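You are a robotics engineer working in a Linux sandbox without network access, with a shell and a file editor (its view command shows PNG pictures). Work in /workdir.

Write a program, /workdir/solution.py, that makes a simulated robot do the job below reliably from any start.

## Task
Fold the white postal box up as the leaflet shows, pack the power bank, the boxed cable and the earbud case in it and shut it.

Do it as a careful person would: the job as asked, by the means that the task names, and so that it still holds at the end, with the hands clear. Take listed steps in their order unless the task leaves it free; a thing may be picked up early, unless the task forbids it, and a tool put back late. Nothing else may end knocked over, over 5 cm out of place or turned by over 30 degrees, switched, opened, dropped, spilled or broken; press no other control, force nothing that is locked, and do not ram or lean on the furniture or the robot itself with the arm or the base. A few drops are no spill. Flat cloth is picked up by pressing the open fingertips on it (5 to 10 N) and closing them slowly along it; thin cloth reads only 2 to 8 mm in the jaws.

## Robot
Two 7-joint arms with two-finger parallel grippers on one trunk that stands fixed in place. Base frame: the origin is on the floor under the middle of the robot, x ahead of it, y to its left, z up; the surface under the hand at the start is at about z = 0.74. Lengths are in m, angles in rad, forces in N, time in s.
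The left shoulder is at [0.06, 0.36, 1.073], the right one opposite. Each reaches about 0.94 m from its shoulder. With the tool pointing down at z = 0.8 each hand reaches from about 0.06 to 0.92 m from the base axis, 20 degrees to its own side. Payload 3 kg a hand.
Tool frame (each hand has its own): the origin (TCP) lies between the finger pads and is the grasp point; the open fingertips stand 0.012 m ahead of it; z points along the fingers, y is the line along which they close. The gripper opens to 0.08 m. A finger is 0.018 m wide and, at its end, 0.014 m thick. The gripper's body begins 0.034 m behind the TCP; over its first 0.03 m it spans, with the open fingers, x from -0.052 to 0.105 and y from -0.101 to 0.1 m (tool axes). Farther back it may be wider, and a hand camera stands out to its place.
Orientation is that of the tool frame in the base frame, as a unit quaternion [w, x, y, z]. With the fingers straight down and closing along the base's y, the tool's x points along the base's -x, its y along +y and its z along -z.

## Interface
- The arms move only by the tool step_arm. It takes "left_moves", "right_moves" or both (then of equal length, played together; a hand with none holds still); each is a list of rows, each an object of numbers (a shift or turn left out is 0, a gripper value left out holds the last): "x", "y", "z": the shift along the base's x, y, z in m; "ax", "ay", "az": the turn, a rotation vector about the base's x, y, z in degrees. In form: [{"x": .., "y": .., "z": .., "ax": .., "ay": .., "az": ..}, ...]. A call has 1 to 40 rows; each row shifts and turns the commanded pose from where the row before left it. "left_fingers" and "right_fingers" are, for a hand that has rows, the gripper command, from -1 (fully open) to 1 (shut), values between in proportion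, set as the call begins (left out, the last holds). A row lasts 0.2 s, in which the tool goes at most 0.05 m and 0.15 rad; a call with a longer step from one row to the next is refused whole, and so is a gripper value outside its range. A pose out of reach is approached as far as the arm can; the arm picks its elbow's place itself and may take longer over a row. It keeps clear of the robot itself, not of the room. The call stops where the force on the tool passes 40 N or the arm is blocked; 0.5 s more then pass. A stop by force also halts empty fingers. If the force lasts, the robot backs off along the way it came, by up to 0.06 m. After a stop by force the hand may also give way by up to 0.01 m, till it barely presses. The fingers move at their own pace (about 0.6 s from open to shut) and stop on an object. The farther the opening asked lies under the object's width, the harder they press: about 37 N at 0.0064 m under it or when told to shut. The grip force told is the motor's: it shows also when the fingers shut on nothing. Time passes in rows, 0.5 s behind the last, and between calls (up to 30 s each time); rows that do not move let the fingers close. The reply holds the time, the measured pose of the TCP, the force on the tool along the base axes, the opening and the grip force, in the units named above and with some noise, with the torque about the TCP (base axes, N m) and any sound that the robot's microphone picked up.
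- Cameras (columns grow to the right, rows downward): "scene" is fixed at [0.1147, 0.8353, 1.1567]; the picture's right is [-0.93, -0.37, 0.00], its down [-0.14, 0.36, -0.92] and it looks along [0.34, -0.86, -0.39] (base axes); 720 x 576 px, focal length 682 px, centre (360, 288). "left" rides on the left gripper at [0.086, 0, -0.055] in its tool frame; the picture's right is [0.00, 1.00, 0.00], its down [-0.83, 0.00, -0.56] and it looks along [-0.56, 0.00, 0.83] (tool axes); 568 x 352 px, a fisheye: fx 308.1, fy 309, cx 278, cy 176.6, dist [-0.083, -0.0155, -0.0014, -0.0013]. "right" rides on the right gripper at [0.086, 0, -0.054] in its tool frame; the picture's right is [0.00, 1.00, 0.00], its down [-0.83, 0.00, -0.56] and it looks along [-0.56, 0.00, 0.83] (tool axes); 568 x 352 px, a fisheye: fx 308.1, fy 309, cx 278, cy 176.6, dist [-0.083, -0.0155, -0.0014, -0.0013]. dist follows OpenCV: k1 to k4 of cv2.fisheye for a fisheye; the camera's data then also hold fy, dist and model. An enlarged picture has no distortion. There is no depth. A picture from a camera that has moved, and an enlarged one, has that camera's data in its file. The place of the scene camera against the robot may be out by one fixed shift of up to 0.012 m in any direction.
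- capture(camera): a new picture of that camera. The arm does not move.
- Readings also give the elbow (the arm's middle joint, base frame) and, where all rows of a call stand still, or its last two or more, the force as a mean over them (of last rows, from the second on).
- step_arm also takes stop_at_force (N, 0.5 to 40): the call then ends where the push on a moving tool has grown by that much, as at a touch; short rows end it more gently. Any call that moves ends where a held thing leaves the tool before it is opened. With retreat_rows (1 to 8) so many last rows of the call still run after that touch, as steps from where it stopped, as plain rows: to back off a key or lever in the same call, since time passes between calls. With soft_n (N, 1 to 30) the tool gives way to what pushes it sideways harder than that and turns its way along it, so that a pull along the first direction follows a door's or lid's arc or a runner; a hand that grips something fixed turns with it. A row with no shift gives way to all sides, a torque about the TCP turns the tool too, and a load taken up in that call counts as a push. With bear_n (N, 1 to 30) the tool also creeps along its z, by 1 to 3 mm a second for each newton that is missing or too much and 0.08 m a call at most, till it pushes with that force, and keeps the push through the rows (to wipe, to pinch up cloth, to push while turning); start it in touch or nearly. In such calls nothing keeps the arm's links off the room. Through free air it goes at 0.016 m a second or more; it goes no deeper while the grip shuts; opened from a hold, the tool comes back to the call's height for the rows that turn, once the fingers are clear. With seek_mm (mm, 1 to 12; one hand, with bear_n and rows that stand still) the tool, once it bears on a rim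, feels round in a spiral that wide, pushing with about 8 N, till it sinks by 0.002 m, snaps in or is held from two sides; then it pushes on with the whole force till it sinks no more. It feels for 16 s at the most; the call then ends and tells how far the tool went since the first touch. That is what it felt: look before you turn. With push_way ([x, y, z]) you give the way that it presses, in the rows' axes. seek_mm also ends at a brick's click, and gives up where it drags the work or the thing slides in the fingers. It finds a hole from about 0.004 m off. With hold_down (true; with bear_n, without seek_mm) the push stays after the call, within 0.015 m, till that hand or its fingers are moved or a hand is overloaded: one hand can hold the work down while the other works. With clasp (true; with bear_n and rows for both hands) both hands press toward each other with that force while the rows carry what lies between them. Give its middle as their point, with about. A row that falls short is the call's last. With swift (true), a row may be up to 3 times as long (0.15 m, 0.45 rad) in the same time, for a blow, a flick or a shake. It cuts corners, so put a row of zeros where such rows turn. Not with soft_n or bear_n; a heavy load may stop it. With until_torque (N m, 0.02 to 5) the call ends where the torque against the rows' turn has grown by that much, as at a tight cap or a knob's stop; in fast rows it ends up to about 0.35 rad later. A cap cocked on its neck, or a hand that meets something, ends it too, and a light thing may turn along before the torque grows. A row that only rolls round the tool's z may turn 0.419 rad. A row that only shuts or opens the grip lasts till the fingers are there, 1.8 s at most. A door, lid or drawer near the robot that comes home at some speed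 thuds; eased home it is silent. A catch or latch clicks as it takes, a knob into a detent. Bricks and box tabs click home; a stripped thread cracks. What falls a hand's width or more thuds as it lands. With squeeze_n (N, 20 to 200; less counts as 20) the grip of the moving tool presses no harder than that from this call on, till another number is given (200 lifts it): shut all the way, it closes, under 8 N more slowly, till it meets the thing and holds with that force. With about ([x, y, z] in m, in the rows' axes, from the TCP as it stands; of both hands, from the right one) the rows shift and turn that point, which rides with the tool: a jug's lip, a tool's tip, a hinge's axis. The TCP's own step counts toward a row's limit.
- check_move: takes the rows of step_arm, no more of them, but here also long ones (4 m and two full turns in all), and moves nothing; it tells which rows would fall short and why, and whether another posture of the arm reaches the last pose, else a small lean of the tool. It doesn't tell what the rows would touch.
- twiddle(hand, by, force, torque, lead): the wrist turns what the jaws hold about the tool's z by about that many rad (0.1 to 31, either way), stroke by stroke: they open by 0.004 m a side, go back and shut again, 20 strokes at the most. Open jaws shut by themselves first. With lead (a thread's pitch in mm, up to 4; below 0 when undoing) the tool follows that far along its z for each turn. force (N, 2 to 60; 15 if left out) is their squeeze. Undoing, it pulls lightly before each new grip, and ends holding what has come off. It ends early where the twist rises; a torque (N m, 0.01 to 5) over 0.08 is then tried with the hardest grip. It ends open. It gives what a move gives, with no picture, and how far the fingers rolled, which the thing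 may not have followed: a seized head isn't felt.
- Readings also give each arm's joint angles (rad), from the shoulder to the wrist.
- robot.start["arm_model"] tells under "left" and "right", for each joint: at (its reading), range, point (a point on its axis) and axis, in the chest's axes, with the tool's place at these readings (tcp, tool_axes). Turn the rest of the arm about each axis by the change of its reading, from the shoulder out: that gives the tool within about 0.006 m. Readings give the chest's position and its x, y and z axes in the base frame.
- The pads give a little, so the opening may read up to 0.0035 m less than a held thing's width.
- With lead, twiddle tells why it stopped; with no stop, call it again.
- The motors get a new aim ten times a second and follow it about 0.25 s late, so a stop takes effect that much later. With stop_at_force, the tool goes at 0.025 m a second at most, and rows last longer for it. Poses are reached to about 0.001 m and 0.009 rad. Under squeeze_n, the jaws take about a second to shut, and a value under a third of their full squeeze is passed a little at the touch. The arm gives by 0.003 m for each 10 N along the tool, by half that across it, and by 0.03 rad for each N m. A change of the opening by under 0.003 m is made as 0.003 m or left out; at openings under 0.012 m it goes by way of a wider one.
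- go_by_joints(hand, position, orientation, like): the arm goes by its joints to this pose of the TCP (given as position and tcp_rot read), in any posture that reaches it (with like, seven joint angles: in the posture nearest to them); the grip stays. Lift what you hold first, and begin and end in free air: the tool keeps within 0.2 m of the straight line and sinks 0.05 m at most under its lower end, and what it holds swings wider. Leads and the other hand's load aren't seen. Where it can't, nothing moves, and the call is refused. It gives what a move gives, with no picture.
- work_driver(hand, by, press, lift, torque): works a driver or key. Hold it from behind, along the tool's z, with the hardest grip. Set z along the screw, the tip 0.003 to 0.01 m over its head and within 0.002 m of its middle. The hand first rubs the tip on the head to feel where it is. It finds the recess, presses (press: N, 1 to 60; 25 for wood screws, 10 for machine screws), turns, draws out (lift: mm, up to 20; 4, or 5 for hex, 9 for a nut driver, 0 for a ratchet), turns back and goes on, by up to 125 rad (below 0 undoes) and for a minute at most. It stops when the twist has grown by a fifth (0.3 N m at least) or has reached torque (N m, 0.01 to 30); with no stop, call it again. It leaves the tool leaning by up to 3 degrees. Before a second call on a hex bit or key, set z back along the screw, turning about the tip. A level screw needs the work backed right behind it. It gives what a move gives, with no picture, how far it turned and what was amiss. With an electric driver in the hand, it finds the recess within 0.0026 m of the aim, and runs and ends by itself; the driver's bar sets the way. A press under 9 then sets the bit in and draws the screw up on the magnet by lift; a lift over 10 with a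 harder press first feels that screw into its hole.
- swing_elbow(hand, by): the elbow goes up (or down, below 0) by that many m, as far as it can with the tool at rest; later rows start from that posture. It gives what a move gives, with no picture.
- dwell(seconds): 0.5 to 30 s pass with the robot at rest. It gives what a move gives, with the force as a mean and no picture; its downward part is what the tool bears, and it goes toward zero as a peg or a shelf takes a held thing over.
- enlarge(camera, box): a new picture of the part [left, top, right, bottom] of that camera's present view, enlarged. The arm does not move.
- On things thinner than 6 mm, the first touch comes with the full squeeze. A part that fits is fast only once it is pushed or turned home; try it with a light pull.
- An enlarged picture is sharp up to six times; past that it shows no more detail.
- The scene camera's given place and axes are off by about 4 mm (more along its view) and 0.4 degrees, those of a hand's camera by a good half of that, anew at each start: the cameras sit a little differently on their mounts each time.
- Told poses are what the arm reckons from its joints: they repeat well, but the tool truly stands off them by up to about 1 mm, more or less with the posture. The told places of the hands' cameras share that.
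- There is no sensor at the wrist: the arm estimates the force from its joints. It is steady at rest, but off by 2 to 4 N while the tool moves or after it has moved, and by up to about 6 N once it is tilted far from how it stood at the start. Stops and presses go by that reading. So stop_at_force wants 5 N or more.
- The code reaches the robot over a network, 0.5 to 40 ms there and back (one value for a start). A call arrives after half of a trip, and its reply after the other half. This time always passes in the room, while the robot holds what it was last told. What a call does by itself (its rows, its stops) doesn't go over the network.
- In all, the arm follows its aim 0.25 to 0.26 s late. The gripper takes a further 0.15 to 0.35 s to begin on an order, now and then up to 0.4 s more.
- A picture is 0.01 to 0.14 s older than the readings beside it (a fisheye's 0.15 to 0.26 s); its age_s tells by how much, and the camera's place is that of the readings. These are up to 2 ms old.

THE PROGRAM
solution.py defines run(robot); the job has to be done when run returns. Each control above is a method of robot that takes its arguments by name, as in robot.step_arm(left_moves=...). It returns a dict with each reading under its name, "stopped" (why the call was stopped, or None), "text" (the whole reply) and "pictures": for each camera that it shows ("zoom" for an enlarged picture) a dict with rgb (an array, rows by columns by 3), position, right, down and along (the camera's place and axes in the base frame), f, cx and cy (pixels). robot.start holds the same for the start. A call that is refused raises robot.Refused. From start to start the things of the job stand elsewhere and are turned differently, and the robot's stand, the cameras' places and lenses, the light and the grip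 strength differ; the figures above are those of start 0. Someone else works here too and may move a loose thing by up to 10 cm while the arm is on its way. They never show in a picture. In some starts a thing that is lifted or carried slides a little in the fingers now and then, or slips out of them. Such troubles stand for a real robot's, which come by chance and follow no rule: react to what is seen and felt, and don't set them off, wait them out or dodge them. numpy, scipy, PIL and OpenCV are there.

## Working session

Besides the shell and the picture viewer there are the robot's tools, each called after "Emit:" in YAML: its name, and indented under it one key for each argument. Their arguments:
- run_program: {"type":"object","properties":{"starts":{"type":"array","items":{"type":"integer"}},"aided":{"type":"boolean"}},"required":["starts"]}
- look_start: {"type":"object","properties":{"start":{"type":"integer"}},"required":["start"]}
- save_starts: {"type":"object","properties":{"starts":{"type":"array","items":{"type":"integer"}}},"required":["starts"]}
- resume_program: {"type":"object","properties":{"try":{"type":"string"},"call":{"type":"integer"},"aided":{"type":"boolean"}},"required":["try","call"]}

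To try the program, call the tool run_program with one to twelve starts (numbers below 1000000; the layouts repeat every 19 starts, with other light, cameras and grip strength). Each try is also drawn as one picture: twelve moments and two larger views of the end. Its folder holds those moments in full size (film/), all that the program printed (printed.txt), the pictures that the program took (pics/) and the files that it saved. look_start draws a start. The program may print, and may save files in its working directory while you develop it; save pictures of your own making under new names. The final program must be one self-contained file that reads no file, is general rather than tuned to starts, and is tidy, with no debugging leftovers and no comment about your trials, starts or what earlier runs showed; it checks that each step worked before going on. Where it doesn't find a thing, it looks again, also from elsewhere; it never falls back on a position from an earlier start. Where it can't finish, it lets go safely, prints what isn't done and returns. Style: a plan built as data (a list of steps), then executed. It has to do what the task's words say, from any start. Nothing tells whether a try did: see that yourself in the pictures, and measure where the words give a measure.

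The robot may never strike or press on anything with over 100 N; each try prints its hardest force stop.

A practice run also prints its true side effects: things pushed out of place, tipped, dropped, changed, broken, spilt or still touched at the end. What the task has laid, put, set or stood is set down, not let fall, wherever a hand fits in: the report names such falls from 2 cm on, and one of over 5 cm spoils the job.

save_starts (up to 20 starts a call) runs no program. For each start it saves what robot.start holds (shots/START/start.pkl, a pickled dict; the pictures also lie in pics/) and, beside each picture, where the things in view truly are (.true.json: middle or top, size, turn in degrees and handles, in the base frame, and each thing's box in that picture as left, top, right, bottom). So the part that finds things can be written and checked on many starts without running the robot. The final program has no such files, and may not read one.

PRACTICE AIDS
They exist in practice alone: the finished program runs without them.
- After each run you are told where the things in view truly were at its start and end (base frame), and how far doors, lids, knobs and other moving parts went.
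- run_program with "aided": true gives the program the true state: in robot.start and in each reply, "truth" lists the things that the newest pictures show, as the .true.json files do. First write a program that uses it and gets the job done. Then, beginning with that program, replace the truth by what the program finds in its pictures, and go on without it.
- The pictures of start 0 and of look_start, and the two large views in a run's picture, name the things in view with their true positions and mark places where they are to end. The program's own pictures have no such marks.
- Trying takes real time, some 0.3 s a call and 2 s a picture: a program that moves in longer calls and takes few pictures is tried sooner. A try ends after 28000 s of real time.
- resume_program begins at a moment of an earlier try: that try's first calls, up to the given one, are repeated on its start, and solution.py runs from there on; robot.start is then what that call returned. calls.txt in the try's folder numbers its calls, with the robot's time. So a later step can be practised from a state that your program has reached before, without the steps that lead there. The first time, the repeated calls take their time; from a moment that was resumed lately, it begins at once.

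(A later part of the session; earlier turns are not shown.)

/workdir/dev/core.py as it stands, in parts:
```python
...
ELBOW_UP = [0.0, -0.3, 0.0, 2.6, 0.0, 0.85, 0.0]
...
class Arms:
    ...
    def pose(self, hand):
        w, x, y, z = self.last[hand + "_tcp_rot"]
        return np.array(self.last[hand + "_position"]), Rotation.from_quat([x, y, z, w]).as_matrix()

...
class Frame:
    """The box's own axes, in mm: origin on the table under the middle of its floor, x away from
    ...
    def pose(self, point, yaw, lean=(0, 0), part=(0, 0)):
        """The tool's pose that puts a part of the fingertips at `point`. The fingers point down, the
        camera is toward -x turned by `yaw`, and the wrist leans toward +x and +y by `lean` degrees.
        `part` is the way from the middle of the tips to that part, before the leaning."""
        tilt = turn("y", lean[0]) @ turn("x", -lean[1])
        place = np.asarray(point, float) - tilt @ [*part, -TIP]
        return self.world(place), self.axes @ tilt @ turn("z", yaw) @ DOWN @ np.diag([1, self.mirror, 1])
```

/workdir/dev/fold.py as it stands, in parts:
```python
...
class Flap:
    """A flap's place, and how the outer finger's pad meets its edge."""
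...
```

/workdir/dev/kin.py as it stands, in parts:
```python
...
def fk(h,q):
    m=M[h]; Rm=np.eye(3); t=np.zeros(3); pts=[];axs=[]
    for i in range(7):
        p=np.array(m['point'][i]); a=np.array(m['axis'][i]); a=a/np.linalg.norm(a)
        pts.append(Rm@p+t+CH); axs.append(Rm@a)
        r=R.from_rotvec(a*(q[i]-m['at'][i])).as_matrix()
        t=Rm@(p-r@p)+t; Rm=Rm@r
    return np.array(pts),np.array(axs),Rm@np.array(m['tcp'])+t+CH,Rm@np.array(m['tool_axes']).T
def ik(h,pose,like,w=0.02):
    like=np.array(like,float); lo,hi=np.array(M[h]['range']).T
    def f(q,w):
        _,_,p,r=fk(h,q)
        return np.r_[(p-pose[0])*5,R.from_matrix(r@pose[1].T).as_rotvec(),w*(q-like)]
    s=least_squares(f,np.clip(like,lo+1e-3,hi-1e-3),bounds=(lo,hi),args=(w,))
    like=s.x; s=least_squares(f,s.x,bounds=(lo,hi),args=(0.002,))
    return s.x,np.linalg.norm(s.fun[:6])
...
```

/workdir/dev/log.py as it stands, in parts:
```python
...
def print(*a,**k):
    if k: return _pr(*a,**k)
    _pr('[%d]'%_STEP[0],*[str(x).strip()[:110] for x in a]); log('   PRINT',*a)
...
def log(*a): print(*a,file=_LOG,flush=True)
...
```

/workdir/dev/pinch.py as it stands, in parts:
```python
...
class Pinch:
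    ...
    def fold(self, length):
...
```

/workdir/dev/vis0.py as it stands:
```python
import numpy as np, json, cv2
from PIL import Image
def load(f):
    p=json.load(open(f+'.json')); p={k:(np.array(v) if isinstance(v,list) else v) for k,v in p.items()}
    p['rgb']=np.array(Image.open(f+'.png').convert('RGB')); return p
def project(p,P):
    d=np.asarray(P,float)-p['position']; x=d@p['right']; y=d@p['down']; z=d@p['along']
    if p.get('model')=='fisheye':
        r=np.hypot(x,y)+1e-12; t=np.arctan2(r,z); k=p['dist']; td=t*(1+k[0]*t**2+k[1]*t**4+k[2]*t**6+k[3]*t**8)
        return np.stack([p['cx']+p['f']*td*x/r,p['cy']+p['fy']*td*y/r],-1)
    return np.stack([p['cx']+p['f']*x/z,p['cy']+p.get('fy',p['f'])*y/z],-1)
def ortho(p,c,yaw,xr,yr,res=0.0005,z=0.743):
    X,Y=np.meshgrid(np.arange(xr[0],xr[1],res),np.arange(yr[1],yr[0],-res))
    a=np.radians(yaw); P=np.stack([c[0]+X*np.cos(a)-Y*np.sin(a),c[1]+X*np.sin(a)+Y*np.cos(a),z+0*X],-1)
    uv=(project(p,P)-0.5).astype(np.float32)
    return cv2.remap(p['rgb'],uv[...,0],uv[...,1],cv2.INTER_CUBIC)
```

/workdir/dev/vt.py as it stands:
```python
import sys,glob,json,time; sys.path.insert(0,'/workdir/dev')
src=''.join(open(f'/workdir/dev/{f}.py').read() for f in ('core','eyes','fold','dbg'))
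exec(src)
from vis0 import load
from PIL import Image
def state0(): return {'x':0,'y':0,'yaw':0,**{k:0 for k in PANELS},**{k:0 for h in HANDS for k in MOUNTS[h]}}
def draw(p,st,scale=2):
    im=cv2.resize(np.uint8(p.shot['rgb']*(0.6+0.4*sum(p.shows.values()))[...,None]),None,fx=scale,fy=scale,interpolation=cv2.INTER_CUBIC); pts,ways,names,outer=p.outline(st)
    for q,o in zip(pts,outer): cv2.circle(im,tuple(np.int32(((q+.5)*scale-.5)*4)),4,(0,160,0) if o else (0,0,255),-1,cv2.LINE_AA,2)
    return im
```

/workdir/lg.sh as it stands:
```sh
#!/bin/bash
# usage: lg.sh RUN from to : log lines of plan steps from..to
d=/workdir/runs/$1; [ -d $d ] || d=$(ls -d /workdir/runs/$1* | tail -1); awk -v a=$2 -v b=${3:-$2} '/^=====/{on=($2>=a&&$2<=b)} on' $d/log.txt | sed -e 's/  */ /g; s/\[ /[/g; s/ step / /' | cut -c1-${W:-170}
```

Emit:
run_program:
  starts: [9,8,4,11]
  aided: true

```text
start 9: the program ran to its end; ended at 902 s after 663 calls; force stops 7, the hardest at 41 N; side effects: none; picture: runs/111_start9/film.png
truly, at the start (base frame, m): white postal box middle [0.372, 0.027, 0.741], turned -6.0 degrees; power bank middle [0.45, 0.487, 0.75], turned 154.0 degrees; white postal box inside top [0.372, 0.029, 0.743], turned -6.0 degrees; boxed cable middle [0.369, -0.252, 0.75], turned 57.0 degrees; earbud case middle [0.249, -0.221, 0.75], turned -21.0 degrees; box leaflet middle [0.663, 0.137, 0.873], turned -91.0 degrees; white postal box right lid wing middle [0.507, 0.21, 0.741], turned to 0.0 degrees (shut 90.0, open 0.0); white postal box right back ear middle [0.506, 0.112, 0.741], turned to 0.0 degrees (shut 90.0, open 0.0); white postal box lid flap middle [0.404, 0.308, 0.741], turned to 0.0 degrees (shut 90.0, open 0.0); white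 postal box lid middle [0.394, 0.219, 0.741], turned to 0.0 degrees (shut 90.0, open 0.0); white postal box back wall middle [0.383, 0.126, 0.741], turned to -0.0 degrees (shut 90.0, open 0.0); white postal box right front ear middle [0.484, -0.088, 0.741], turned to -0.0 degrees (shut 90.0, open 0.0); white postal box right side middle [0.495, 0.013, 0.741], turned to 0.0 degrees (shut 90.0, open 0.0); white postal box left lid wing middle [0.28, 0.235, 0.741], turned to 0.0 degrees (shut 90.0, open 0.0); white postal box inner wall middle [0.355, -0.122, 0.741], turned to 0.0 degrees (shut 90.0, open 0.0); white postal box wall top middle [0.358, -0.097, 0.741], turned to -0.0 degrees (shut 90.0, open 0.0)
truly, at the end (base frame, m): white postal box middle [0.375, 0.065, 0.742], turned 3.0 degrees; power bank middle [0.45, 0.487, 0.75], turned 154.0 degrees; white postal box inside top [0.375, 0.067, 0.743], turned 3.0 degrees; boxed cable middle [0.391, -0.322, 0.75], turned 0.0 degrees; earbud case middle [0.394, -0.408, 0.75], turned 0.0 degrees; white postal box wall top middle [0.379, -0.008, 0.787], turned to 81.8 degrees (shut 90.0, open 0.0); white postal box front wall middle [0.38, -0.011, 0.764], turned to 89.4 degrees (shut 90.0, open 0.0); white postal box inner wall middle [0.379, -0.004, 0.765], turned to 97.2 degrees (shut 90.0, open 0.0); white postal box lid middle [0.365, 0.258, 0.742], turned to 0.0 degrees (shut 90.0, open 0.0); white postal box lid flap middle [0.36, 0.348, 0.742], turned to 0.0 degrees (shut 90.0, open 0.0); white postal box left front ear middle [0.307, -0.012, 0.764], turned to 89.6 degrees (shut 90.0, open 0.0); white postal box right lid wing middle [0.478, 0.267, 0.742], turned to 0.3 degrees (shut 90.0, open 0.0); white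 postal box left lid wing middle [0.25, 0.255, 0.742], turned to 0.1 degrees (shut 90.0, open 0.0); white postal box back wall middle [0.37, 0.164, 0.742], turned to -0.0 degrees (shut 90.0, open 0.0); white postal box left side middle [0.274, 0.06, 0.764], turned to 90.2 degrees (shut 90.0, open 0.0); white postal box right side middle [0.477, 0.071, 0.764], turned to 89.9 degrees (shut 90.0, open 0.0)
truly, parts that move: white postal box right lid wing turns from 90 (shut) to 0 (open) degrees: 0 at the start, 0 to 0.3 on the way, 0.3 at the end; white postal box right back ear turns from 90 (shut) to 0 (open) degrees: 0 at the start, -60.7 to 0 on the way, -33.3 at the end; white postal box lid flap turns from 90 (shut) to 0 (open) degrees: 0 at the start, 0 to 0 on the way, 0 at the end; white postal box lid turns from 90 (shut) to 0 (open) degrees: 0 at the start, -0.3 to 0.1 on the way, 0 at the end; white postal box back wall turns from 90 (shut) to 0 (open) degrees: -0 at the start, -0 to 2.5 on the way, -0 at the end; white postal box right front ear turns from 90 (shut) to 0 (open) degrees: -0 at the start, -60.7 to 153.5 on the way, 89.6 at the end; white postal box right side turns from 90 (shut) to 0 (open) degrees: 0 at the start, 0 to 155.1 on the way, 89.9 at the end; white postal box left lid wing turns from 90 (shut) to 0 (open) degrees: 0 at the start, 0 to 0.1 on the way, 0.1 at the end
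[4] the arm stopped: stopped in row 5 (left hand): the force on the tool passed its limit at 40 N (the readings ar
[4] the arm stopped: stopped in row 4 (left hand): the force on the tool passed its limit at 40 N (the readings ar
[10] the front wall is lifted by only 10 mm
[12] heard click, click
[12] the arm stopped: stopped in row 3 (right hand): the force on the tool passed its limit at 41 N (the readings a
[12] the arm stopped: stopped in row 5 (left hand): the force on the tool passed its limit at 40 N (the readings ar
[12] look x4 430 [-1.2  3.5  0.3] 
[12] the arm stopped: stopped in row 2 (right hand): the force on the tool passed its limit at 41 N (the readings a
[12] the arm stopped: stopped in row 4 (right hand): the force on the tool passed its limit at 41 N (the readings a
[12] the arm stopped: stopped in row 4 (right hand): the force on the tool passed its limit at 41 N (the readings a
fside=16/24 nside=-4/? nside=-3/? nside=22/22 fside=94/93 nside=93/93 ffear=94/? nfear=90/92 iwall=12/11 iwall=26/21 fwall=30/34 iwall=36/21 fwall=91/? iwall=88/? fwall=90/89 iwall=84/97 fwall=91/? iwall=94/?
[12] NOT DONE

start 8: the program ran to its end; ended at 548 s after 351 calls; force stops 1, the hardest at 40 N; side effects: post box lid is still touched; picture: runs/111_start8/film.png
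truly, at the start (base frame, m): white postal box middle [0.392, -0.18, 0.741], turned 4.0 degrees; power bank middle [0.452, 0.261, 0.75], turned 130.0 degrees; white postal box inside top [0.392, -0.178, 0.743], turned 4.0 degrees; boxed cable middle [0.56, -0.39, 0.75], turned -164.0 degrees; earbud case middle [0.295, -0.456, 0.75], turned 16.0 degrees; white postal box right lid wing middle [0.492, 0.024, 0.741], turned to 0.0 degrees (shut 90.0, open 0.0); white postal box right back ear middle [0.508, -0.073, 0.741], turned to 0.0 degrees (shut 90.0, open 0.0); white postal box inner wall middle [0.402, -0.33, 0.741], turned to 0.0 degrees (shut 90.0, open 0.0); white postal box wall top middle [0.4, -0.304, 0.741], turned to -0.0 degrees (shut 90.0, open 0.0); white postal box front wall middle [0.399, -0.279, 0.741], turned to -0.0 degrees (shut 90.0, open 0.0); white postal box lid middle [0.378, 0.013, 0.741], turned to 0.0 degrees (shut 90.0, open 0.0); box leaflet middle [0.769, -0.101, 0.873], turned -84.0 degrees; white postal box back wall middle [0.385, -0.081, 0.741], turned to -0.0 degrees (shut 90.0, open 0.0); white postal box lid flap middle [0.372, 0.103, 0.741], turned to 0.0 degrees (shut 90.0, open 0.0); white postal box left front ear middle [0.275, -0.29, 0.741], turned to -0.0 degrees (shut 90.0, open 0.0); white postal box right front ear middle [0.523, -0.272, 0.741], turned to -0.0 degrees (shut 90.0, open 0.0)
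truly, at the end (base frame, m): white postal box middle [0.466, -0.04, 0.742], turned 1.0 degrees; power bank middle [0.451, 0.405, 0.75], turned -180.0 degrees; white postal box inside top [0.466, -0.038, 0.743], turned 1.0 degrees; boxed cable middle [0.56, -0.39, 0.75], turned -164.0 degrees; earbud case middle [0.392, -0.458, 0.75], turned 0.0 degrees; white postal box lid flap middle [0.46, 0.243, 0.742], turned to 0.1 degrees (shut 90.0, open 0.0); white postal box lid middle [0.462, 0.154, 0.741], turned to -0.0 degrees (shut 90.0, open 0.0); white postal box right lid wing middle [0.576, 0.159, 0.742], turned to 0.1 degrees (shut 90.0, open 0.0); white postal box left lid wing middle [0.347, 0.154, 0.742], turned to 0.1 degrees (shut 90.0, open 0.0); white postal box wall top middle [0.467, -0.113, 0.787], turned to 79.2 degrees (shut 90.0, open 0.0); white postal box back wall middle [0.464, 0.06, 0.742], turned to 0.0 degrees (shut 90.0, open 0.0); white postal box front wall middle [0.467, -0.116, 0.764], turned to 89.5 degrees (shut 90.0, open 0.0); white postal box inner wall middle [0.467, -0.109, 0.766], turned to 99.7 degrees (shut 90.0, open 0.0); white postal box right front ear middle [0.54, -0.111, 0.764], turned to 89.6 degrees (shut 90.0, open 0.0); white postal box left front ear middle [0.395, -0.115, 0.764], turned to 89.6 degrees (shut 90.0, open 0.0); white postal box right back ear middle [0.54, 0.035, 0.764], turned to 89.5 degrees (shut 90.0, open 0.0)
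truly, parts that move: white postal box right lid wing turns from 90 (shut) to 0 (open) degrees: 0 at the start, 0 to 0.1 on the way, 0.1 at the end; white postal box right back ear turns from 90 (shut) to 0 (open) degrees: 0 at the start, -61.2 to 152.2 on the way, 89.5 at the end; white postal box inner wall turns from 90 (shut) to 0 (open) degrees: 0 at the start, 0 to 109.9 on the way, 99.7 at the end; white postal box wall top turns from 90 (shut) to 0 (open) degrees: -0 at the start, -1.4 to 97.4 on the way, 79.2 at the end; white postal box front wall turns from 90 (shut) to 0 (open) degrees: -0 at the start, -0.4 to 91.5 on the way, 89.5 at the end; white postal box lid turns from 90 (shut) to 0 (open) degrees: 0 at the start, -0.1 to 0.1 on the way, -0 at the end; white postal box back wall turns from 90 (shut) to 0 (open) degrees: -0 at the start, -0 to 1.3 on the way, 0 at the end; white postal box lid flap turns from 90 (shut) to 0 (open) degrees: 0 at the start, 0 to 0.1 on the way, 0.1 at the end
[2] the arm stopped: stopped in row 10 (right hand): the force on the tool passed its limit at 40 N (the readings 
[12] heard click, click
[12] look 308 [ 0.9  5.2 -0.3] 
[13] look 314 [ 0.5  5.4 -0.2] 
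[13] look 322 [ 1.4  7.2 -0.2] fbear=96/90
[14] look 330 [ 1.8  5.6 -0.2] fbear=96/90 nbear=94/?
fside=23/25 nside=14/19 fside=93/93 nside=93/93 ffear=94/? nfear=90/? iwall=29/23 fwall=33/30 iwall=20/23
[14] END call 331 t=548

start 4: the program ran to its end; ended at 519 s after 338 calls; force stops 0; side effects: post box lid is still touched; picture: runs/111_start4/film.png
truly, at the start (base frame, m): white postal box middle [0.508, -0.058, 0.741], turned -4.0 degrees; power bank middle [0.319, 0.298, 0.75], turned -126.0 degrees; white postal box inside top [0.508, -0.056, 0.743], turned -4.0 degrees; boxed cable middle [0.41, -0.375, 0.75], turned 168.0 degrees; earbud case middle [0.602, -0.356, 0.75], turned 168.0 degrees; white postal box lid middle [0.52, 0.135, 0.741], turned to 0.0 degrees (shut 90.0, open 0.0); white postal box back wall middle [0.514, 0.041, 0.741], turned to -0.0 degrees (shut 90.0, open 0.0); white postal box right lid wing middle [0.634, 0.13, 0.741], turned to 0.0 degrees (shut 90.0, open 0.0); white postal box right back ear middle [0.638, 0.032, 0.741], turned to 0.0 degrees (shut 90.0, open 0.0); white postal box lid flap middle [0.526, 0.224, 0.741], turned to 0.0 degrees (shut 90.0, open 0.0); white postal box left lid wing middle [0.407, 0.145, 0.741], turned to 0.0 degrees (shut 90.0, open 0.0); white postal box left back ear middle [0.391, 0.048, 0.741], turned to 0.0 degrees (shut 90.0, open 0.0); box leaflet middle [0.781, 0.005, 0.873], turned -85.0 degrees; white postal box right side middle [0.632, -0.066, 0.741], turned to 0.0 degrees (shut 90.0, open 0.0); white postal box inner wall middle [0.498, -0.208, 0.741], turned to 0.0 degrees (shut 90.0, open 0.0); white postal box left side middle [0.384, -0.05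, 0.741], turned to 0.0 degrees (shut 90.0, open 0.0)
truly, at the end (base frame, m): white postal box middle [0.483, -0.04, 0.742], turned 1.0 degrees; power bank middle [0.386, 0.385, 0.75], turned -1.0 degrees; white postal box inside top [0.483, -0.038, 0.743], turned 1.0 degrees; boxed cable middle [0.414, -0.442, 0.75], turned -180.0 degrees; earbud case middle [0.619, -0.36, 0.75], turned -180.0 degrees; white postal box lid flap middle [0.479, 0.243, 0.741], turned to 0.1 degrees (shut 90.0, open 0.0); white postal box lid middle [0.48, 0.153, 0.741], turned to 0.1 degrees (shut 90.0, open 0.0); white postal box right lid wing middle [0.594, 0.158, 0.742], turned to 0.0 degrees (shut 90.0, open 0.0); white postal box left lid wing middle [0.366, 0.154, 0.741], turned to 0.1 degrees (shut 90.0, open 0.0); white postal box wall top middle [0.484, -0.114, 0.787], turned to 81.3 degrees (shut 90.0, open 0.0); white postal box back wall middle [0.482, 0.059, 0.742], turned to -0.2 degrees (shut 90.0, open 0.0); white postal box front wall middle [0.484, -0.117, 0.764], turned to 89.4 degrees (shut 90.0, open 0.0); white postal box inner wall middle [0.484, -0.11, 0.765], turned to 97.7 degrees (shut 90.0, open 0.0); white postal box left front ear middle [0.411, -0.115, 0.764], turned to 89.6 degrees (shut 90.0, open 0.0); white postal box right front ear middle [0.557, -0.112, 0.764], turned to 89.6 degrees (shut 90.0, open 0.0); white postal box right back ear middle [0.558, 0.034, 0.764], turned to 89.7 degrees (shut 90.0, open 0.0)
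truly, parts that move: white postal box lid turns from 90 (shut) to 0 (open) degrees: 0 at the start, -0.3 to 0.1 on the way, 0.1 at the end; white postal box back wall turns from 90 (shut) to 0 (open) degrees: -0 at the start, -0.2 to 2.5 on the way, -0.2 at the end; white postal box right lid wing turns from 90 (shut) to 0 (open) degrees: 0 at the start, 0 to 0 on the way, 0 at the end; white postal box right back ear turns from 90 (shut) to 0 (open) degrees: 0 at the start, -53.9 to 152.7 on the way, 89.7 at the end; white postal box lid flap turns from 90 (shut) to 0 (open) degrees: 0 at the start, 0 to 0.1 on the way, 0.1 at the end; white postal box left lid wing turns from 90 (shut) to 0 (open) degrees: 0 at the start, 0 to 0.1 on the way, 0.1 at the end; white postal box left back ear turns from 90 (shut) to 0 (open) degrees: 0 at the start, -63.6 to 157 on the way, 92.1 at the end; white postal box right side turns from 90 (shut) to 0 (open) degrees: 0 at the start, 0 to 153.1 on the way, 90 at the end
[12] heard click, click
fside=34/25 nside=21/20 fside=92/91 nside=92/93 ffear=90/? nfear=90/? iwall=26/21 fwall=23/32 iwall=41/21 fbear=94/90 nbear=90/?
[14] END call 320 t=519

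start 11: the program ran to its end; ended at 623 s after 403 calls; force stops 1, the hardest at 40 N; side effects: post box lid is still touched; picture: runs/111_start11/film.png
truly, at the start (base frame, m): white postal box middle [0.482, -0.078, 0.741], turned 15.0 degrees; power bank middle [0.629, 0.319, 0.75], turned 156.0 degrees; white postal box inside top [0.482, -0.076, 0.743], turned 15.0 degrees; boxed cable middle [0.615, -0.472, 0.75], turned 83.0 degrees; earbud case middle [0.481, -0.329, 0.75], turned 66.0 degrees; white postal box right back ear middle [0.576, 0.05, 0.741], turned to 0.0 degrees (shut 90.0, open 0.0); white postal box right lid wing middle [0.54, 0.141, 0.741], turned to 0.0 degrees (shut 90.0, open 0.0); white postal box left front ear middle [0.39, -0.209, 0.741], turned to -0.0 degrees (shut 90.0, open 0.0); white postal box inner wall middle [0.522, -0.223, 0.741], turned to 0.0 degrees (shut 90.0, open 0.0); white postal box right side middle [0.602, -0.045, 0.741], turned to 0.0 degrees (shut 90.0, open 0.0); white postal box wall top middle [0.516, -0.199, 0.741], turned to -0.0 degrees (shut 90.0, open 0.0); white postal box front wall middle [0.509, -0.174, 0.741], turned to -0.0 degrees (shut 90.0, open 0.0); white postal box back wall middle [0.456, 0.018, 0.741], turned to -0.0 degrees (shut 90.0, open 0.0); white postal box lid middle [0.431, 0.108, 0.741], turned to 0.0 degrees (shut 90.0, open 0.0); white postal box left side middle [0.363, -0.111, 0.741], turned to 0.0 degrees (shut 90.0, open 0.0); box leaflet middle [0.794, -0.172, 0.873], turned -109.0 degrees
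truly, at the end (base frame, m): white postal box middle [0.486, -0.043, 0.742], turned 2.0 degrees; power bank middle [0.628, 0.385, 0.75], turned 180.0 degrees; white postal box inside top [0.486, -0.041, 0.743], turned 2.0 degrees; boxed cable middle [0.615, -0.472, 0.75], turned 83.0 degrees; earbud case middle [0.482, -0.424, 0.75], turned 0.0 degrees; white postal box lid flap middle [0.475, 0.24, 0.741], turned to 0.1 degrees (shut 90.0, open 0.0); white postal box lid middle [0.478, 0.15, 0.741], turned to -0.0 degrees (shut 90.0, open 0.0); white postal box left lid wing middle [0.364, 0.149, 0.741], turned to 0.1 degrees (shut 90.0, open 0.0); white postal box right lid wing middle [0.592, 0.158, 0.741], turned to 0.0 degrees (shut 90.0, open 0.0); white postal box wall top middle [0.489, -0.116, 0.787], turned to 81.4 degrees (shut 90.0, open 0.0); white postal box back wall middle [0.482, 0.056, 0.741], turned to -0.0 degrees (shut 90.0, open 0.0); white postal box front wall middle [0.489, -0.12, 0.764], turned to 89.4 degrees (shut 90.0, open 0.0); white postal box inner wall middle [0.489, -0.112, 0.765], turned to 97.6 degrees (shut 90.0, open 0.0); white postal box right front ear middle [0.562, -0.113, 0.764], turned to 89.6 degrees (shut 90.0, open 0.0); white postal box left front ear middle [0.416, -0.119, 0.764], turned to 89.6 degrees (shut 90.0, open 0.0); white postal box left back ear middle [0.407, 0.027, 0.764], turned to 90.0 degrees (shut 90.0, open 0.0)
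truly, parts that move: white postal box right back ear turns from 90 (shut) to 0 (open) degrees: 0 at the start, -58.2 to 154.2 on the way, 90.4 at the end; white postal box right lid wing turns from 90 (shut) to 0 (open) degrees: 0 at the start, 0 to 0 on the way, 0 at the end; white postal box left front ear turns from 90 (shut) to 0 (open) degrees: -0 at the start, -67.3 to 154.4 on the way, 89.6 at the end; white postal box inner wall turns from 90 (shut) to 0 (open) degrees: 0 at the start, 0 to 109.1 on the way, 97.6 at the end; white postal box right side turns from 90 (shut) to 0 (open) degrees: 0 at the start, 0 to 154.3 on the way, 90 at the end; white postal box wall top turns from 90 (shut) to 0 (open) degrees: -0 at the start, -1 to 97.5 on the way, 81.4 at the end; white postal box front wall turns from 90 (shut) to 0 (open) degrees: -0 at the start, -0.4 to 91.6 on the way, 89.4 at the end; white postal box back wall turns from 90 (shut) to 0 (open) degrees: -0 at the start, -0 to 2.3 on the way, -0 at the end
[10] the front wall is lifted by only 9 mm
[11] the arm stopped: stopped in row 7 (right hand): the force on the tool passed its limit at 40 N (the readings a
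[12] heard click, click
fside=31/26 nside=25/20 fside=93/92 nside=93/94 ffear=90/? nfear=90/? iwall=11/6 iwall=24/18 fwall=1/0 iwall=16/18 fwall=33/36 iwall=31/19 fbear=92/90 nbear=88/90
[14] END call 385 t=622
```

```bash
cd /workdir && W=150 ./lg.sh 111_start9 4 | grep -B9 "passed its" | grep -v "PRINT\|AGREE" | head -21; echo; W=150 ./lg.sh 111_start8 2 | grep -B6 "passed its" | head -7; echo;  W=150 ./lg.sh 111_start11 11 | grep -B6 "passed its" | head -7
```

```text
119 t175 L [-0.8 27.8 5.8] F[-6 2 30] o80 *W [-112.5 -24.8 83.5] F[1 -1 0] o80 e32 j-0.2 e38 j0.4
120 t176 L [-0.7 27.8 5.8] F[-6 1 31] o80 *W [-110.8 -24.9 12.1] F[1 -1 1] o80 e32 j-0.2 e36 j0.5
121 t177 L [-0.5 27.7 5.8] F[-5 2 30] o80 *W [-110.8 -24.4 4.9] F[-1 -3 9] o80 e32 j-0.2 e36 j0.5
122 t178 L [-0.5 27.7 5.8] F[-5 2 30] o80 *W [-110.8 -24.4 4.9] F[-1 -3 7] o80 e32 j-0.2 e36 j0.5
123 t179 L [-0.5 27.7 5.8] F[-5 1 30] o80 *W [-106.4 -24.2 5.1] F[-4 0 4] o79 e32 j-0.2 e36 j0.5
124 t180 L [0.3 27.9 5.6] F[-4 2 30] o80 *W [-105.3 -24.3 5.4] F[-7 -1 4] o80 e32 j-0.2 e36 j0.5
125 t181 L [1.3 28.1 5.8] F[-1 1 29] o80 *W [-103.4 -24.7 5.6] F[-10 -3 5] o80 e32 j-0.2 e36 j0.5
126 t182 L [2.4 28.3 5.7] F[1 3 28] o80 *W [-102. -25.2 5.3] F[-12 -5 4] o80 e32 j-0.2 e36 j0.5
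127 t182 L [2.7 28.4 5.7] F[1 2 28] o80 *W [-101.6 -25.2 5.3] F[-14 -6 5] o80 e32 j-0.2 e36 j0.4
128 t184 *W [-96.6 -25.1 14. ] F[0 0 0] o80 d[-25.8 -1. -20.2] row 5 (left hand): the force on the tool passed its limit at 40 e32 j-0.2 e37 j0.4
--
163 t229 L [0.6 27.2 5.7] F[0 -4 31] o80 *W [-112.7 -24.2 84.1] F[1 -1 -1] o80 e32 j-0.2 e40 j0.4
164 t230 L [0.6 27.2 5.7] F[-1 -1 32] o80 *W [-112.1 -24.8 12.1] F[0 0 2] o80 e32 j-0.2 e38 j0.5
165 t232 L [0.6 27.2 5.7] F[-1 0 32] o80 *W [-111.2 -24.5 5.1] F[1 0 9] o80 e32 j-0.2 e38 j0.5
166 t232 L [0.6 27.2 5.7] F[-1 0 32] o80 *W [-111.2 -24.5 5.2] F[0 0 5] o80 e32 j-0.2 e38 j0.5
167 t233 L [0.6 27.2 5.7] F[-1 -1 32] o80 *W [-106.9 -24.3 5.3] F[-3 0 3] o80 d[-1.7 -0.1 1.3] e32 j-0.2 e38 j0.5
168 t234 L [0.6 27.2 5.7] F[-1 0 32] o80 *W [-104.7 -24.2 5.4] F[-6 0 3] o80 e32 j-0.2 e38 j0.5
169 t235 L [0.7 27.2 5.7] F[-1 0 32] o80 *W [-104.3 -24.1 5.6] F[-12 -2 3] o80 e32 j-0.2 e38 j0.5
170 t236 L [1.2 27.5 5.8] F[1 0 32] o80 *W [-103.6 -24.4 5.7] F[-14 -2 3] o80 e32 j-0.2 e38 j0.5
171 t237 L [1.5 27.5 5.8] F[1 0 31] o80 *W [-103.2 -24.5 5.7] F[-14 -2 3] o80 e32 j-0.2 e38 j0.5
172 t238 *W [-99.2 -25.5 12.1] F[0 0 0] o80 d[-28.3 -1.3 -22.1] row 4 (left hand): the force on the tool passed its limit at 40 e32 j-0.2 e38 j0.5

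42 t66 *L [-0.1 205.1 4.9] F[-2 4 12] o60 e41 j0.5 e58 j1.0
43 t67 *L [-0.1 205.2 5. ] F[0 0 11] o60 e41 j0.5 e58 j1.0
44 t69 L [-0.1 205.2 5. ] F[0 0 12] o60 *W [-0.2 -49.5 80.7] F[2 0 2] o60 e41 j0.5 e54 j0.5
45 t70 L [-0.2 205.2 5. ] F[0 0 12] o60 *W [0.5 -49.6 15.1] F[2 0 0] o60 e41 j0.5 e53 j0.4
46 t71 L [-0.2 205.2 5. ] F[1 0 11] o60 *W [0.3 -50.1 4.7] F[2 -2 12] o60 e41 j0.5 e53 j0.4
47 t74 *L [11.2 222.7 5.1] F[1 2 0] o60 d[-67.4 -91. 4.3] *W [11.5 -32.4 5. ] F[2 0 -1] o60 d[-54. -90.4 4.4] row 10 (right hand): the force on the to
 PRINT the arm stopped: stopped in row 10 (right hand): the force on the tool passed its limit at 40 N (the readings are from after the stop); the com

===== 11 raise the front wall call 291
292 t449 L [1.1 48.5 3.2] F[0 3 29] o80 *W [-0.8 -157.3 81.5] F[0 2 1] o45 e41 j0.9 e40 j0.4
293 t451 *W [-0.8 -155.3 4.5] F[2 0 0] o45 row 7 (right hand): the force on the tool passed its limit at 40 e41 j0.9 e42 j0.3
 PRINT the arm stopped: stopped in row 7 (right hand): the force on the tool passed its limit at 40 N (the readings are from after the stop); the comm
```

```bash
cd /workdir && W=170 ./lg.sh 111_start11 10 | sed -e 's/L \[[^]]*\] F\[[^]]*\] o[0-9]* //' | grep -v ITEM | sed -n '8,42p'; python3 dev/show.py 111_start8 e 308 322
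```

```text
214 t349 *e40 j0.9 e34 j0.6
 LOOK (215, 'right') [0.1 0.1 0. ] fside=93/87 fbear=-38/-32 | x 0.4855 y -0.0602 yaw 1.71
 AGREE [172.2 43635. 213. ]
217 t352 *W [23.8 -149.4 85.1] F[2 -1 0] o60 d[-1.8 -1.3 1.2] e40 j0.9 e19 j0.1
218 t354 *W [24.5 -148. 13.8] F[1 1 0] o60 d[-1.2 -1. 1.9] e40 j0.9 e12 j0.2
219 t355 *W [24.4 -147.5 5.2] F[-1 -1 4] o60 e40 j0.9 e12 j0.2
220 t356 *W [24.3 -147.5 5.5] F[2 1 0] o60 d[-1.3 -1.4 1.4] e40 j0.9 e12 j0.2
221 t357 *W [24.2 -142.6 5.8] F[2 -4 1] o60 e40 j0.9 e12 j0.2
222 t357 *W [24.3 -142.6 5.5] F[0 -4 3] o60 d[-1.3 -2. 2.3] e40 j0.9 e12 j0.2
223 t359 *W [24.4 -142.3 5.6] F[3 -8 3] o60 e40 j0.9 e13 j0.2
224 t359 *W [24.4 -142.2 5.5] F[3 -9 6] o60 e40 j0.9 e13 j0.2
225 t361 *W [24.4 -142. 5.7] F[3 -14 6] o60 e41 j0.9 e14 j0.1
226 t361 *W [24.6 -141.5 5.8] F[1 -16 6] o61 e41 j0.9 e14 j0.1
227 t364 *W [24.3 -118.7 30.6] F[3 1 -1] o60 d[-1.3 -4.3 -0.9] e41 j0.9 e18 j-0.1
228 t366 *W [25.1 -151.8 27.8] F[1 -1 0] o60 d[-0.5 -3.8 -0.5] e41 j0.9 e18 j0.0
229 t366 *W [25.9 -150.5 11.6] F[2 0 -2] o60 d[0.3 -3.5 -0.3] e41 j0.9 e15 j0.1
230 t368 *W [25.4 -150.1 5. ] F[2 1 9] o60 e41 j0.9 e13 j0.2
231 t369 *W [25.4 -150.3 5.1] F[2 0 5] o60 e41 j0.9 e13 j0.2
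232 t370 *W [24.8 -146. 5.5] F[1 -3 4] o60 e41 j0.9 e13 j0.2
233 t370 *W [24.8 -146. 5.2] F[0 -2 7] o60 e41 j0.9 e13 j0.2
234 t371 *W [25.2 -143.8 5.4] F[2 -5 8] o59 e41 j0.9 e13 j0.2
235 t372 *W [25.1 -143.4 5.2] F[2 -4 10] o59 e41 j0.9 e13 j0.2
236 t373 *W [25.3 -143.3 5.5] F[3 -4 6] o60 e41 j0.9 e13 j0.2
237 t374 *W [24.9 -140.9 5.4] F[2 -5 8] o60 e41 j0.9 e13 j0.1
238 t375 *W [24.9 -140.7 5.5] F[3 -12 7] o60 e41 j0.9 e14 j0.1
239 t376 *W [25. -140.1 5.6] F[2 -17 8] o61 e41 j0.9 e15 j0.1
240 t377 *W [25. -139.8 5.6] F[3 -18 8] o61 e41 j0.9 e15 j0.1
241 t379 *W [25.2 -128.3 31.4] F[1 -23 11] o63 e41 j0.9 e18 j-0.1
242 t381 *W [24.5 -155.5 23.7] F[3 -1 -2] o60 d[-1.1 -7.5 -4.6] e41 j0.9 e17 j0.1
243 t385 *W [-0.8 -142.1 166.2] F[1 1 -1] o80 d[-0.8 -7.2 -3.8] e41 j0.9 e32 j0.6
 LOOK (244, 'right') [0.2 -2.2 -0. ] iwall=11/6 fside=93/87 fbear=-38/-32 | x 0.4858 y -0.0599 yaw 1.63
 AGREE [185.1 42959. 258. ]
 PRINT the front wall is lifted by only 9 mm
246 t386 *W [-0.9 -142.3 166.2] F[1 1 -1] o80 e41 j0.9 e32 j0.6
247 t387 *W [-2.1 -182.8 166.2] F[2 0 -1] o80 e41 j0.9 e30 j0.6
```

View /workdir/pics/t.png

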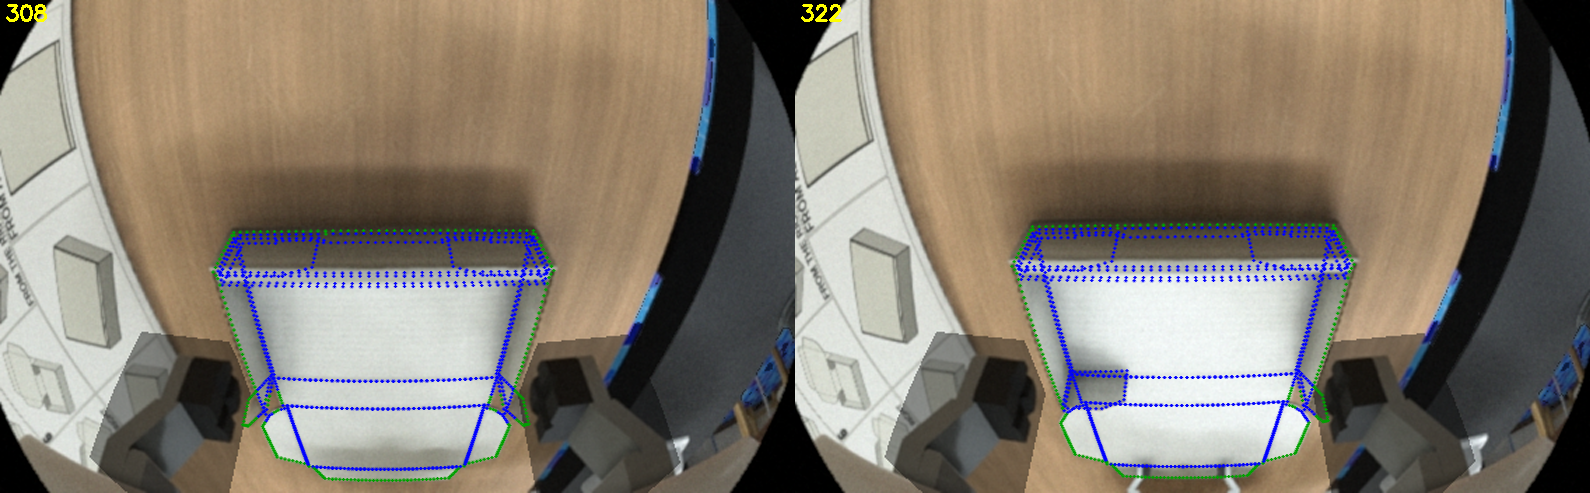

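```bash
cd /workdir && python3 - <<'E'
import re,numpy as np
for run in ('111_start8','111_start4','111_start11','111_start9'):
    prev={'L':np.zeros(3),'W':np.zeros(3)}; step=0; out=[]; since={'L':[],'W':[]}
    for line in open(f'runs/{run}/log.txt'):
        if line.startswith('====='): step=line.split()[1]; continue
        for m in re.finditer(r'\*([LW]) \[([^]]*)\] F\[([^]]*)\] o\d+( d\[([^]]*)\])?',line):
            h=m.group(1); F=np.array(m.group(3).split(),float)
            if 'passed' in line or 'left the' in line or 'changed by' in line or 'go_b' in line: prev[h]=np.zeros(3); since[h]=[]; continue
            if abs(F).max()>=4: since[h].append(int(np.linalg.norm(F))); continue
            d=np.array(m.group(5).split(),float) if m.group(5) else np.zeros(3)
            if np.linalg.norm(d-prev[h])>2.6: out.append('s%s c%s %s %s maxF%s'%(step,line.split()[0],h,np.round(d,0).astype(int),max(since[h]+[0])))
            prev[h]=d; since[h]=[]
    print(run,'; '.join(out))
E
grep -m1 -B2 -A12 "go_by_joints" runs/111_start4/calls.txt | head -5
```

```text
111_start8 s2 c66 L [-1  3  0] maxF4; s12 c306 W [ 2  0 13] maxF35; s12 c307 W [0 0 0] maxF0
111_start4 
111_start11 s5 c158 W [0 3 0] maxF0; s5 c159 W [0 0 0] maxF0; s10 c227 W [-1 -4 -1] maxF17; s10 c242 W [-1 -8 -5] maxF25; s10 c246 W [0 0 0] maxF0; s10 c249 L [ -2  -1 -12] maxF30
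111_start9 s10 c309 L [ 0 -1 -9] maxF29
6 4.7 s capture
7 4.8 s capture
8 8.5 s go_by_joints
9 12.4 s go_by_joints
10 13.5 s dwell
```

```bash
cd /workdir && cat > dev/emu.py <<'E'
import sys; sys.path.insert(0,'/workdir/dev')
from kin import fk,ik,M,R,np,iks,swivel,margin
exec(open('/workdir/dev/core.py').read()+open('/workdir/dev/eyes.py').read()+open('/workdir/dev/fold.py').read())
np.set_printoptions(precision=2,suppress=True,linewidth=200)
def jac(h,q):
    pts,axs,p,r=fk(h,q); return np.vstack([np.cross(axs,p-pts).T,axs.T]),p,r,pts
def goto(h,q,pose,n=25):
    q=np.array(q,float); _,p0,r0,_=jac(h,q); w=R.from_matrix(pose[1]@r0.T).as_rotvec()
    for k in range(1,n+1):
        pt=p0+(pose[0]-p0)*k/n; rt=R.from_rotvec(w*k/n).as_matrix()@r0
        for _ in range(2):
            J,p,r,_=jac(h,q); q+=np.linalg.pinv(J)@np.r_[pt-p,R.from_matrix(rt@r.T).as_rotvec()]
    return q
def info(h,q):
    J,p,r,pts=jac(h,q); Js=J.copy(); Js[3:]*=0.2
    return 'e%d j6 %.1f s%.3f'%(100*abs(pts[3][1]),q[5],np.linalg.svd(Js)[1][-1])
def start(h,pose,posture,roll): return ik(h,pose,[*posture[:6],posture[6]+np.radians(roll)])[0]
if __name__=='__main__':
    b=Frame(0.4855,-0.0602,1.7); h='right'; view=b.pose((0,-135,170),90)
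    q0=start(h,view,ELBOW_UP,-90); print(q0,info(h,q0))
    for name,fl in (('now',Flap(b,(18,-76.6),(0,-1),0,22,60)),('yaw0 away',Flap(b,(-18,-76.6),(0,-1),0,-22,60)),('yaw180',Flap(b,(-18,-76.6),(0,-1),180,22,60))):
        q=goto(h,q0,fl.pose(101,80)); s=[info(h,q)]
        for p in (fl.pose(100,8),fl.pose(70,35),fl.pose(100,8),view): q=goto(h,q,p); s.append(info(h,q))
        print(name,s)
E
python3 dev/emu.py; W=170 ./lg.sh 111_start11 7 9 | grep -o "W \[[^]]*\]\|e[0-9]* j[-0-9.]*$" | paste - - | head -18 | tr '\n' ';'
```

```text
[ 0.18 -0.01  0.19  2.52  0.    0.63 -1.24] e33 j6 0.6 s0.082
now ['e26 j6 -0.2 s0.031', 'e24 j6 -0.3 s0.056', 'e23 j6 -0.3 s0.047', 'e24 j6 -0.3 s0.056', 'e32 j6 0.6 s0.068']
yaw0 away ['e31 j6 0.9 s0.110', 'e30 j6 0.7 s0.105', 'e29 j6 0.8 s0.106', 'e30 j6 0.7 s0.105', 'e33 j6 0.6 s0.081']
yaw180 ['e32 j6 0.9 s0.107', 'e32 j6 0.7 s0.106', 'e31 j6 0.8 s0.105', 'e32 j6 0.7 s0.106', 'e33 j6 0.6 s0.082']
e49 j0.9	e49 j0.9;e49 j0.9	W [-9.6 -133.2 170.5];e49 j0.9	W [-9.4 -134.2 169.5];e32 j0.6	e32 j0.6;e32 j0.6	e32 j0.6;e32 j0.6	e32 j0.6;W [140.4 -88.5 81.1]	e31 j0.8;W [139.5 -88.4 11.7]	e31 j0.6;W [71.9 -48.3 12.3]	e29 j0.2;e29 j0.2	W [75.1 -104.1 12.2];e37 j0.3	W [-0.8 -135.6 170.6];e32 j0.6	W [-141.5 -89.4 80.1];e25 j0.2	W [-140.5 -88.7 11.5];e17 j0.1	W [-72.7 -48.5 12. ];e14 j0.6	e14 j0.6;W [-77.1 -104.3 12.1]	e17 j0.5;W [-0.6 -135.4 171. ]	e34 j0.6;
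```

```bash
cd /workdir && for r in 111_start8 111_start4 111_start11 111_start9; do echo $r; ./lg.sh $r 12 | grep " TR " | sed -n '2,17p' | sed -E 's/ TR [0-9]+ //; s/y0.*\] \[([^]]*)\] ears.*/(\1)/; s/\.//g' | tr '\n' ' '; echo; done
```

```text
111_start8
w30 t1 i23 (-2 -1) w86 t3 i26 (-4 -1) w91 t12 i40 (-7 0) w92 t21 i43 (-10 5) w91 t36 i46 (-6 5) w76 t39 i51 (-1 6) w75 t60 i56 (1 6) w83 t74 i56 (-1 5) w88 t89 i54 (-0 3) w90 t97 i58 (-1 4) w90 t87 i73 (2 4) w90 t73 i97 (1 5) w90 t70 i110 (3 0) w90 t75 i106 (0 1) w90 t75 i106 (0 0) w90 t76 i104 (-4 26) 
111_start4
w32 t4 i21 (0 1) w88 t5 i23 (-3 -0) w91 t15 i36 (-11 5) w92 t22 i41 (-10 7) w91 t37 i43 (-6 6) w80 t40 i47 (-0 7) w79 t63 i49 (-0 8) w86 t77 i47 (0 7) w88 t96 i43 (-2 7) w89 t97 i57 (-1 5) w89 t96 i62 (2 7) w91 t81 i81 (0 7) w91 t69 i109 (0 7) w90 t79 i101 (1 3) w90 t81 i99 (-1 5) w89 t81 i98 (-2 3) 
111_start11
w36 t1 i19 (-2 -0) w90 t3 i20 (-4 -1) w92 t17 i34 (-11 3) w92 t28 i37 (-9 4) w91 t44 i38 (-5 4) w79 t48 i40 (-3 5) w78 t72 i41 (-1 5) w86 t86 i38 (-1 5) w88 t97 i43 (2 4) w89 t98 i57 (-0 5) w90 t91 i68 (4 4) w91 t76 i90 (2 6) w91 t69 i109 (1 6) w90 t80 i100 (-0 -1) w90 t82 i99 (-0 4) w89 t81 i98 (-1 4) 
111_start9
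w34 t1 i21 (-0 1) w90 t3 i22 (-4 -0) w91 t13 i39 (-8 3) w91 t24 i43 (-7 6) w91 t37 i44 (-4 4) w82 t37 i46 (2 8) w80 t59 i52 (0 7) w89 t70 i51 (-1 6) w90 t92 i48 (-3 6) w90 t97 i57 (-2 6) w90 t88 i71 (2 6) w91 t74 i93 (2 5) w90 t72 i108 (1 4) w90 t77 i104 (1 2) w90 t76 i104 (1 3) w90 t77 i104 (-5 31) 
```

```bash
cd /workdir && cat dev/redo.py; cat dev/vt.py | head -30
```

```text
src=open('/workdir/dev/show.py').read().replace("__name__=='__main__'","False"); exec(src)
sh=lambda k: ''.join(w[0] for w in k.split()[:-1])+k.split()[-1][:4]
def cases(runs):
    for run in runs:
        d,L=looks(run)
        for _,n,cam,moved,before,est,tr in L:
            if not isinstance(moved,dict): moved={k:((-60,124) if 'ear' in k.split() else (0,124)) for k in moved}
            if 'x' in tr and before['x']: yield run,n,pic(d,n,cam,before),moved,before,est,tr
def err(st,tr): return np.array([*(-placed(st).local([tr['x'],tr['y'],0])[:2]),(st['yaw']-tr['yaw']+180)%360-180])
if __name__=='__main__':
  for run,n,p,moved,before,est,tr in cases(sys.argv[1:]):
        t0=time.time(); st=measured(before,[p],moved,PLACE)
        print(run,n,err(st,tr),' '.join('%s=%.0f/%.0f'%(sh(k),st[k],tr[k]) for k in PANELS if k in tr and (k in moved or abs(st[k]-tr[k])>4)),p.agreement(st).round())
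import sys,glob,json,time; sys.path.insert(0,'/workdir/dev')
src=''.join(open(f'/workdir/dev/{f}.py').read() for f in ('core','eyes','fold','dbg'))
exec(src)
from vis0 import load
from PIL import Image
def state0(): return {'x':0,'y':0,'yaw':0,**{k:0 for k in PANELS},**{k:0 for h in HANDS for k in MOUNTS[h]}}
def draw(p,st,scale=2):
    im=cv2.resize(np.uint8(p.shot['rgb']*(0.6+0.4*sum(p.shows.values()))[...,None]),None,fx=scale,fy=scale,interpolation=cv2.INTER_CUBIC); pts,ways,names,outer=p.outline(st)
    for q,o in zip(pts,outer): cv2.circle(im,tuple(np.int32(((q+.5)*scale-.5)*4)),4,(0,160,0) if o else (0,0,255),-1,cv2.LINE_AA,2)
    return im
```

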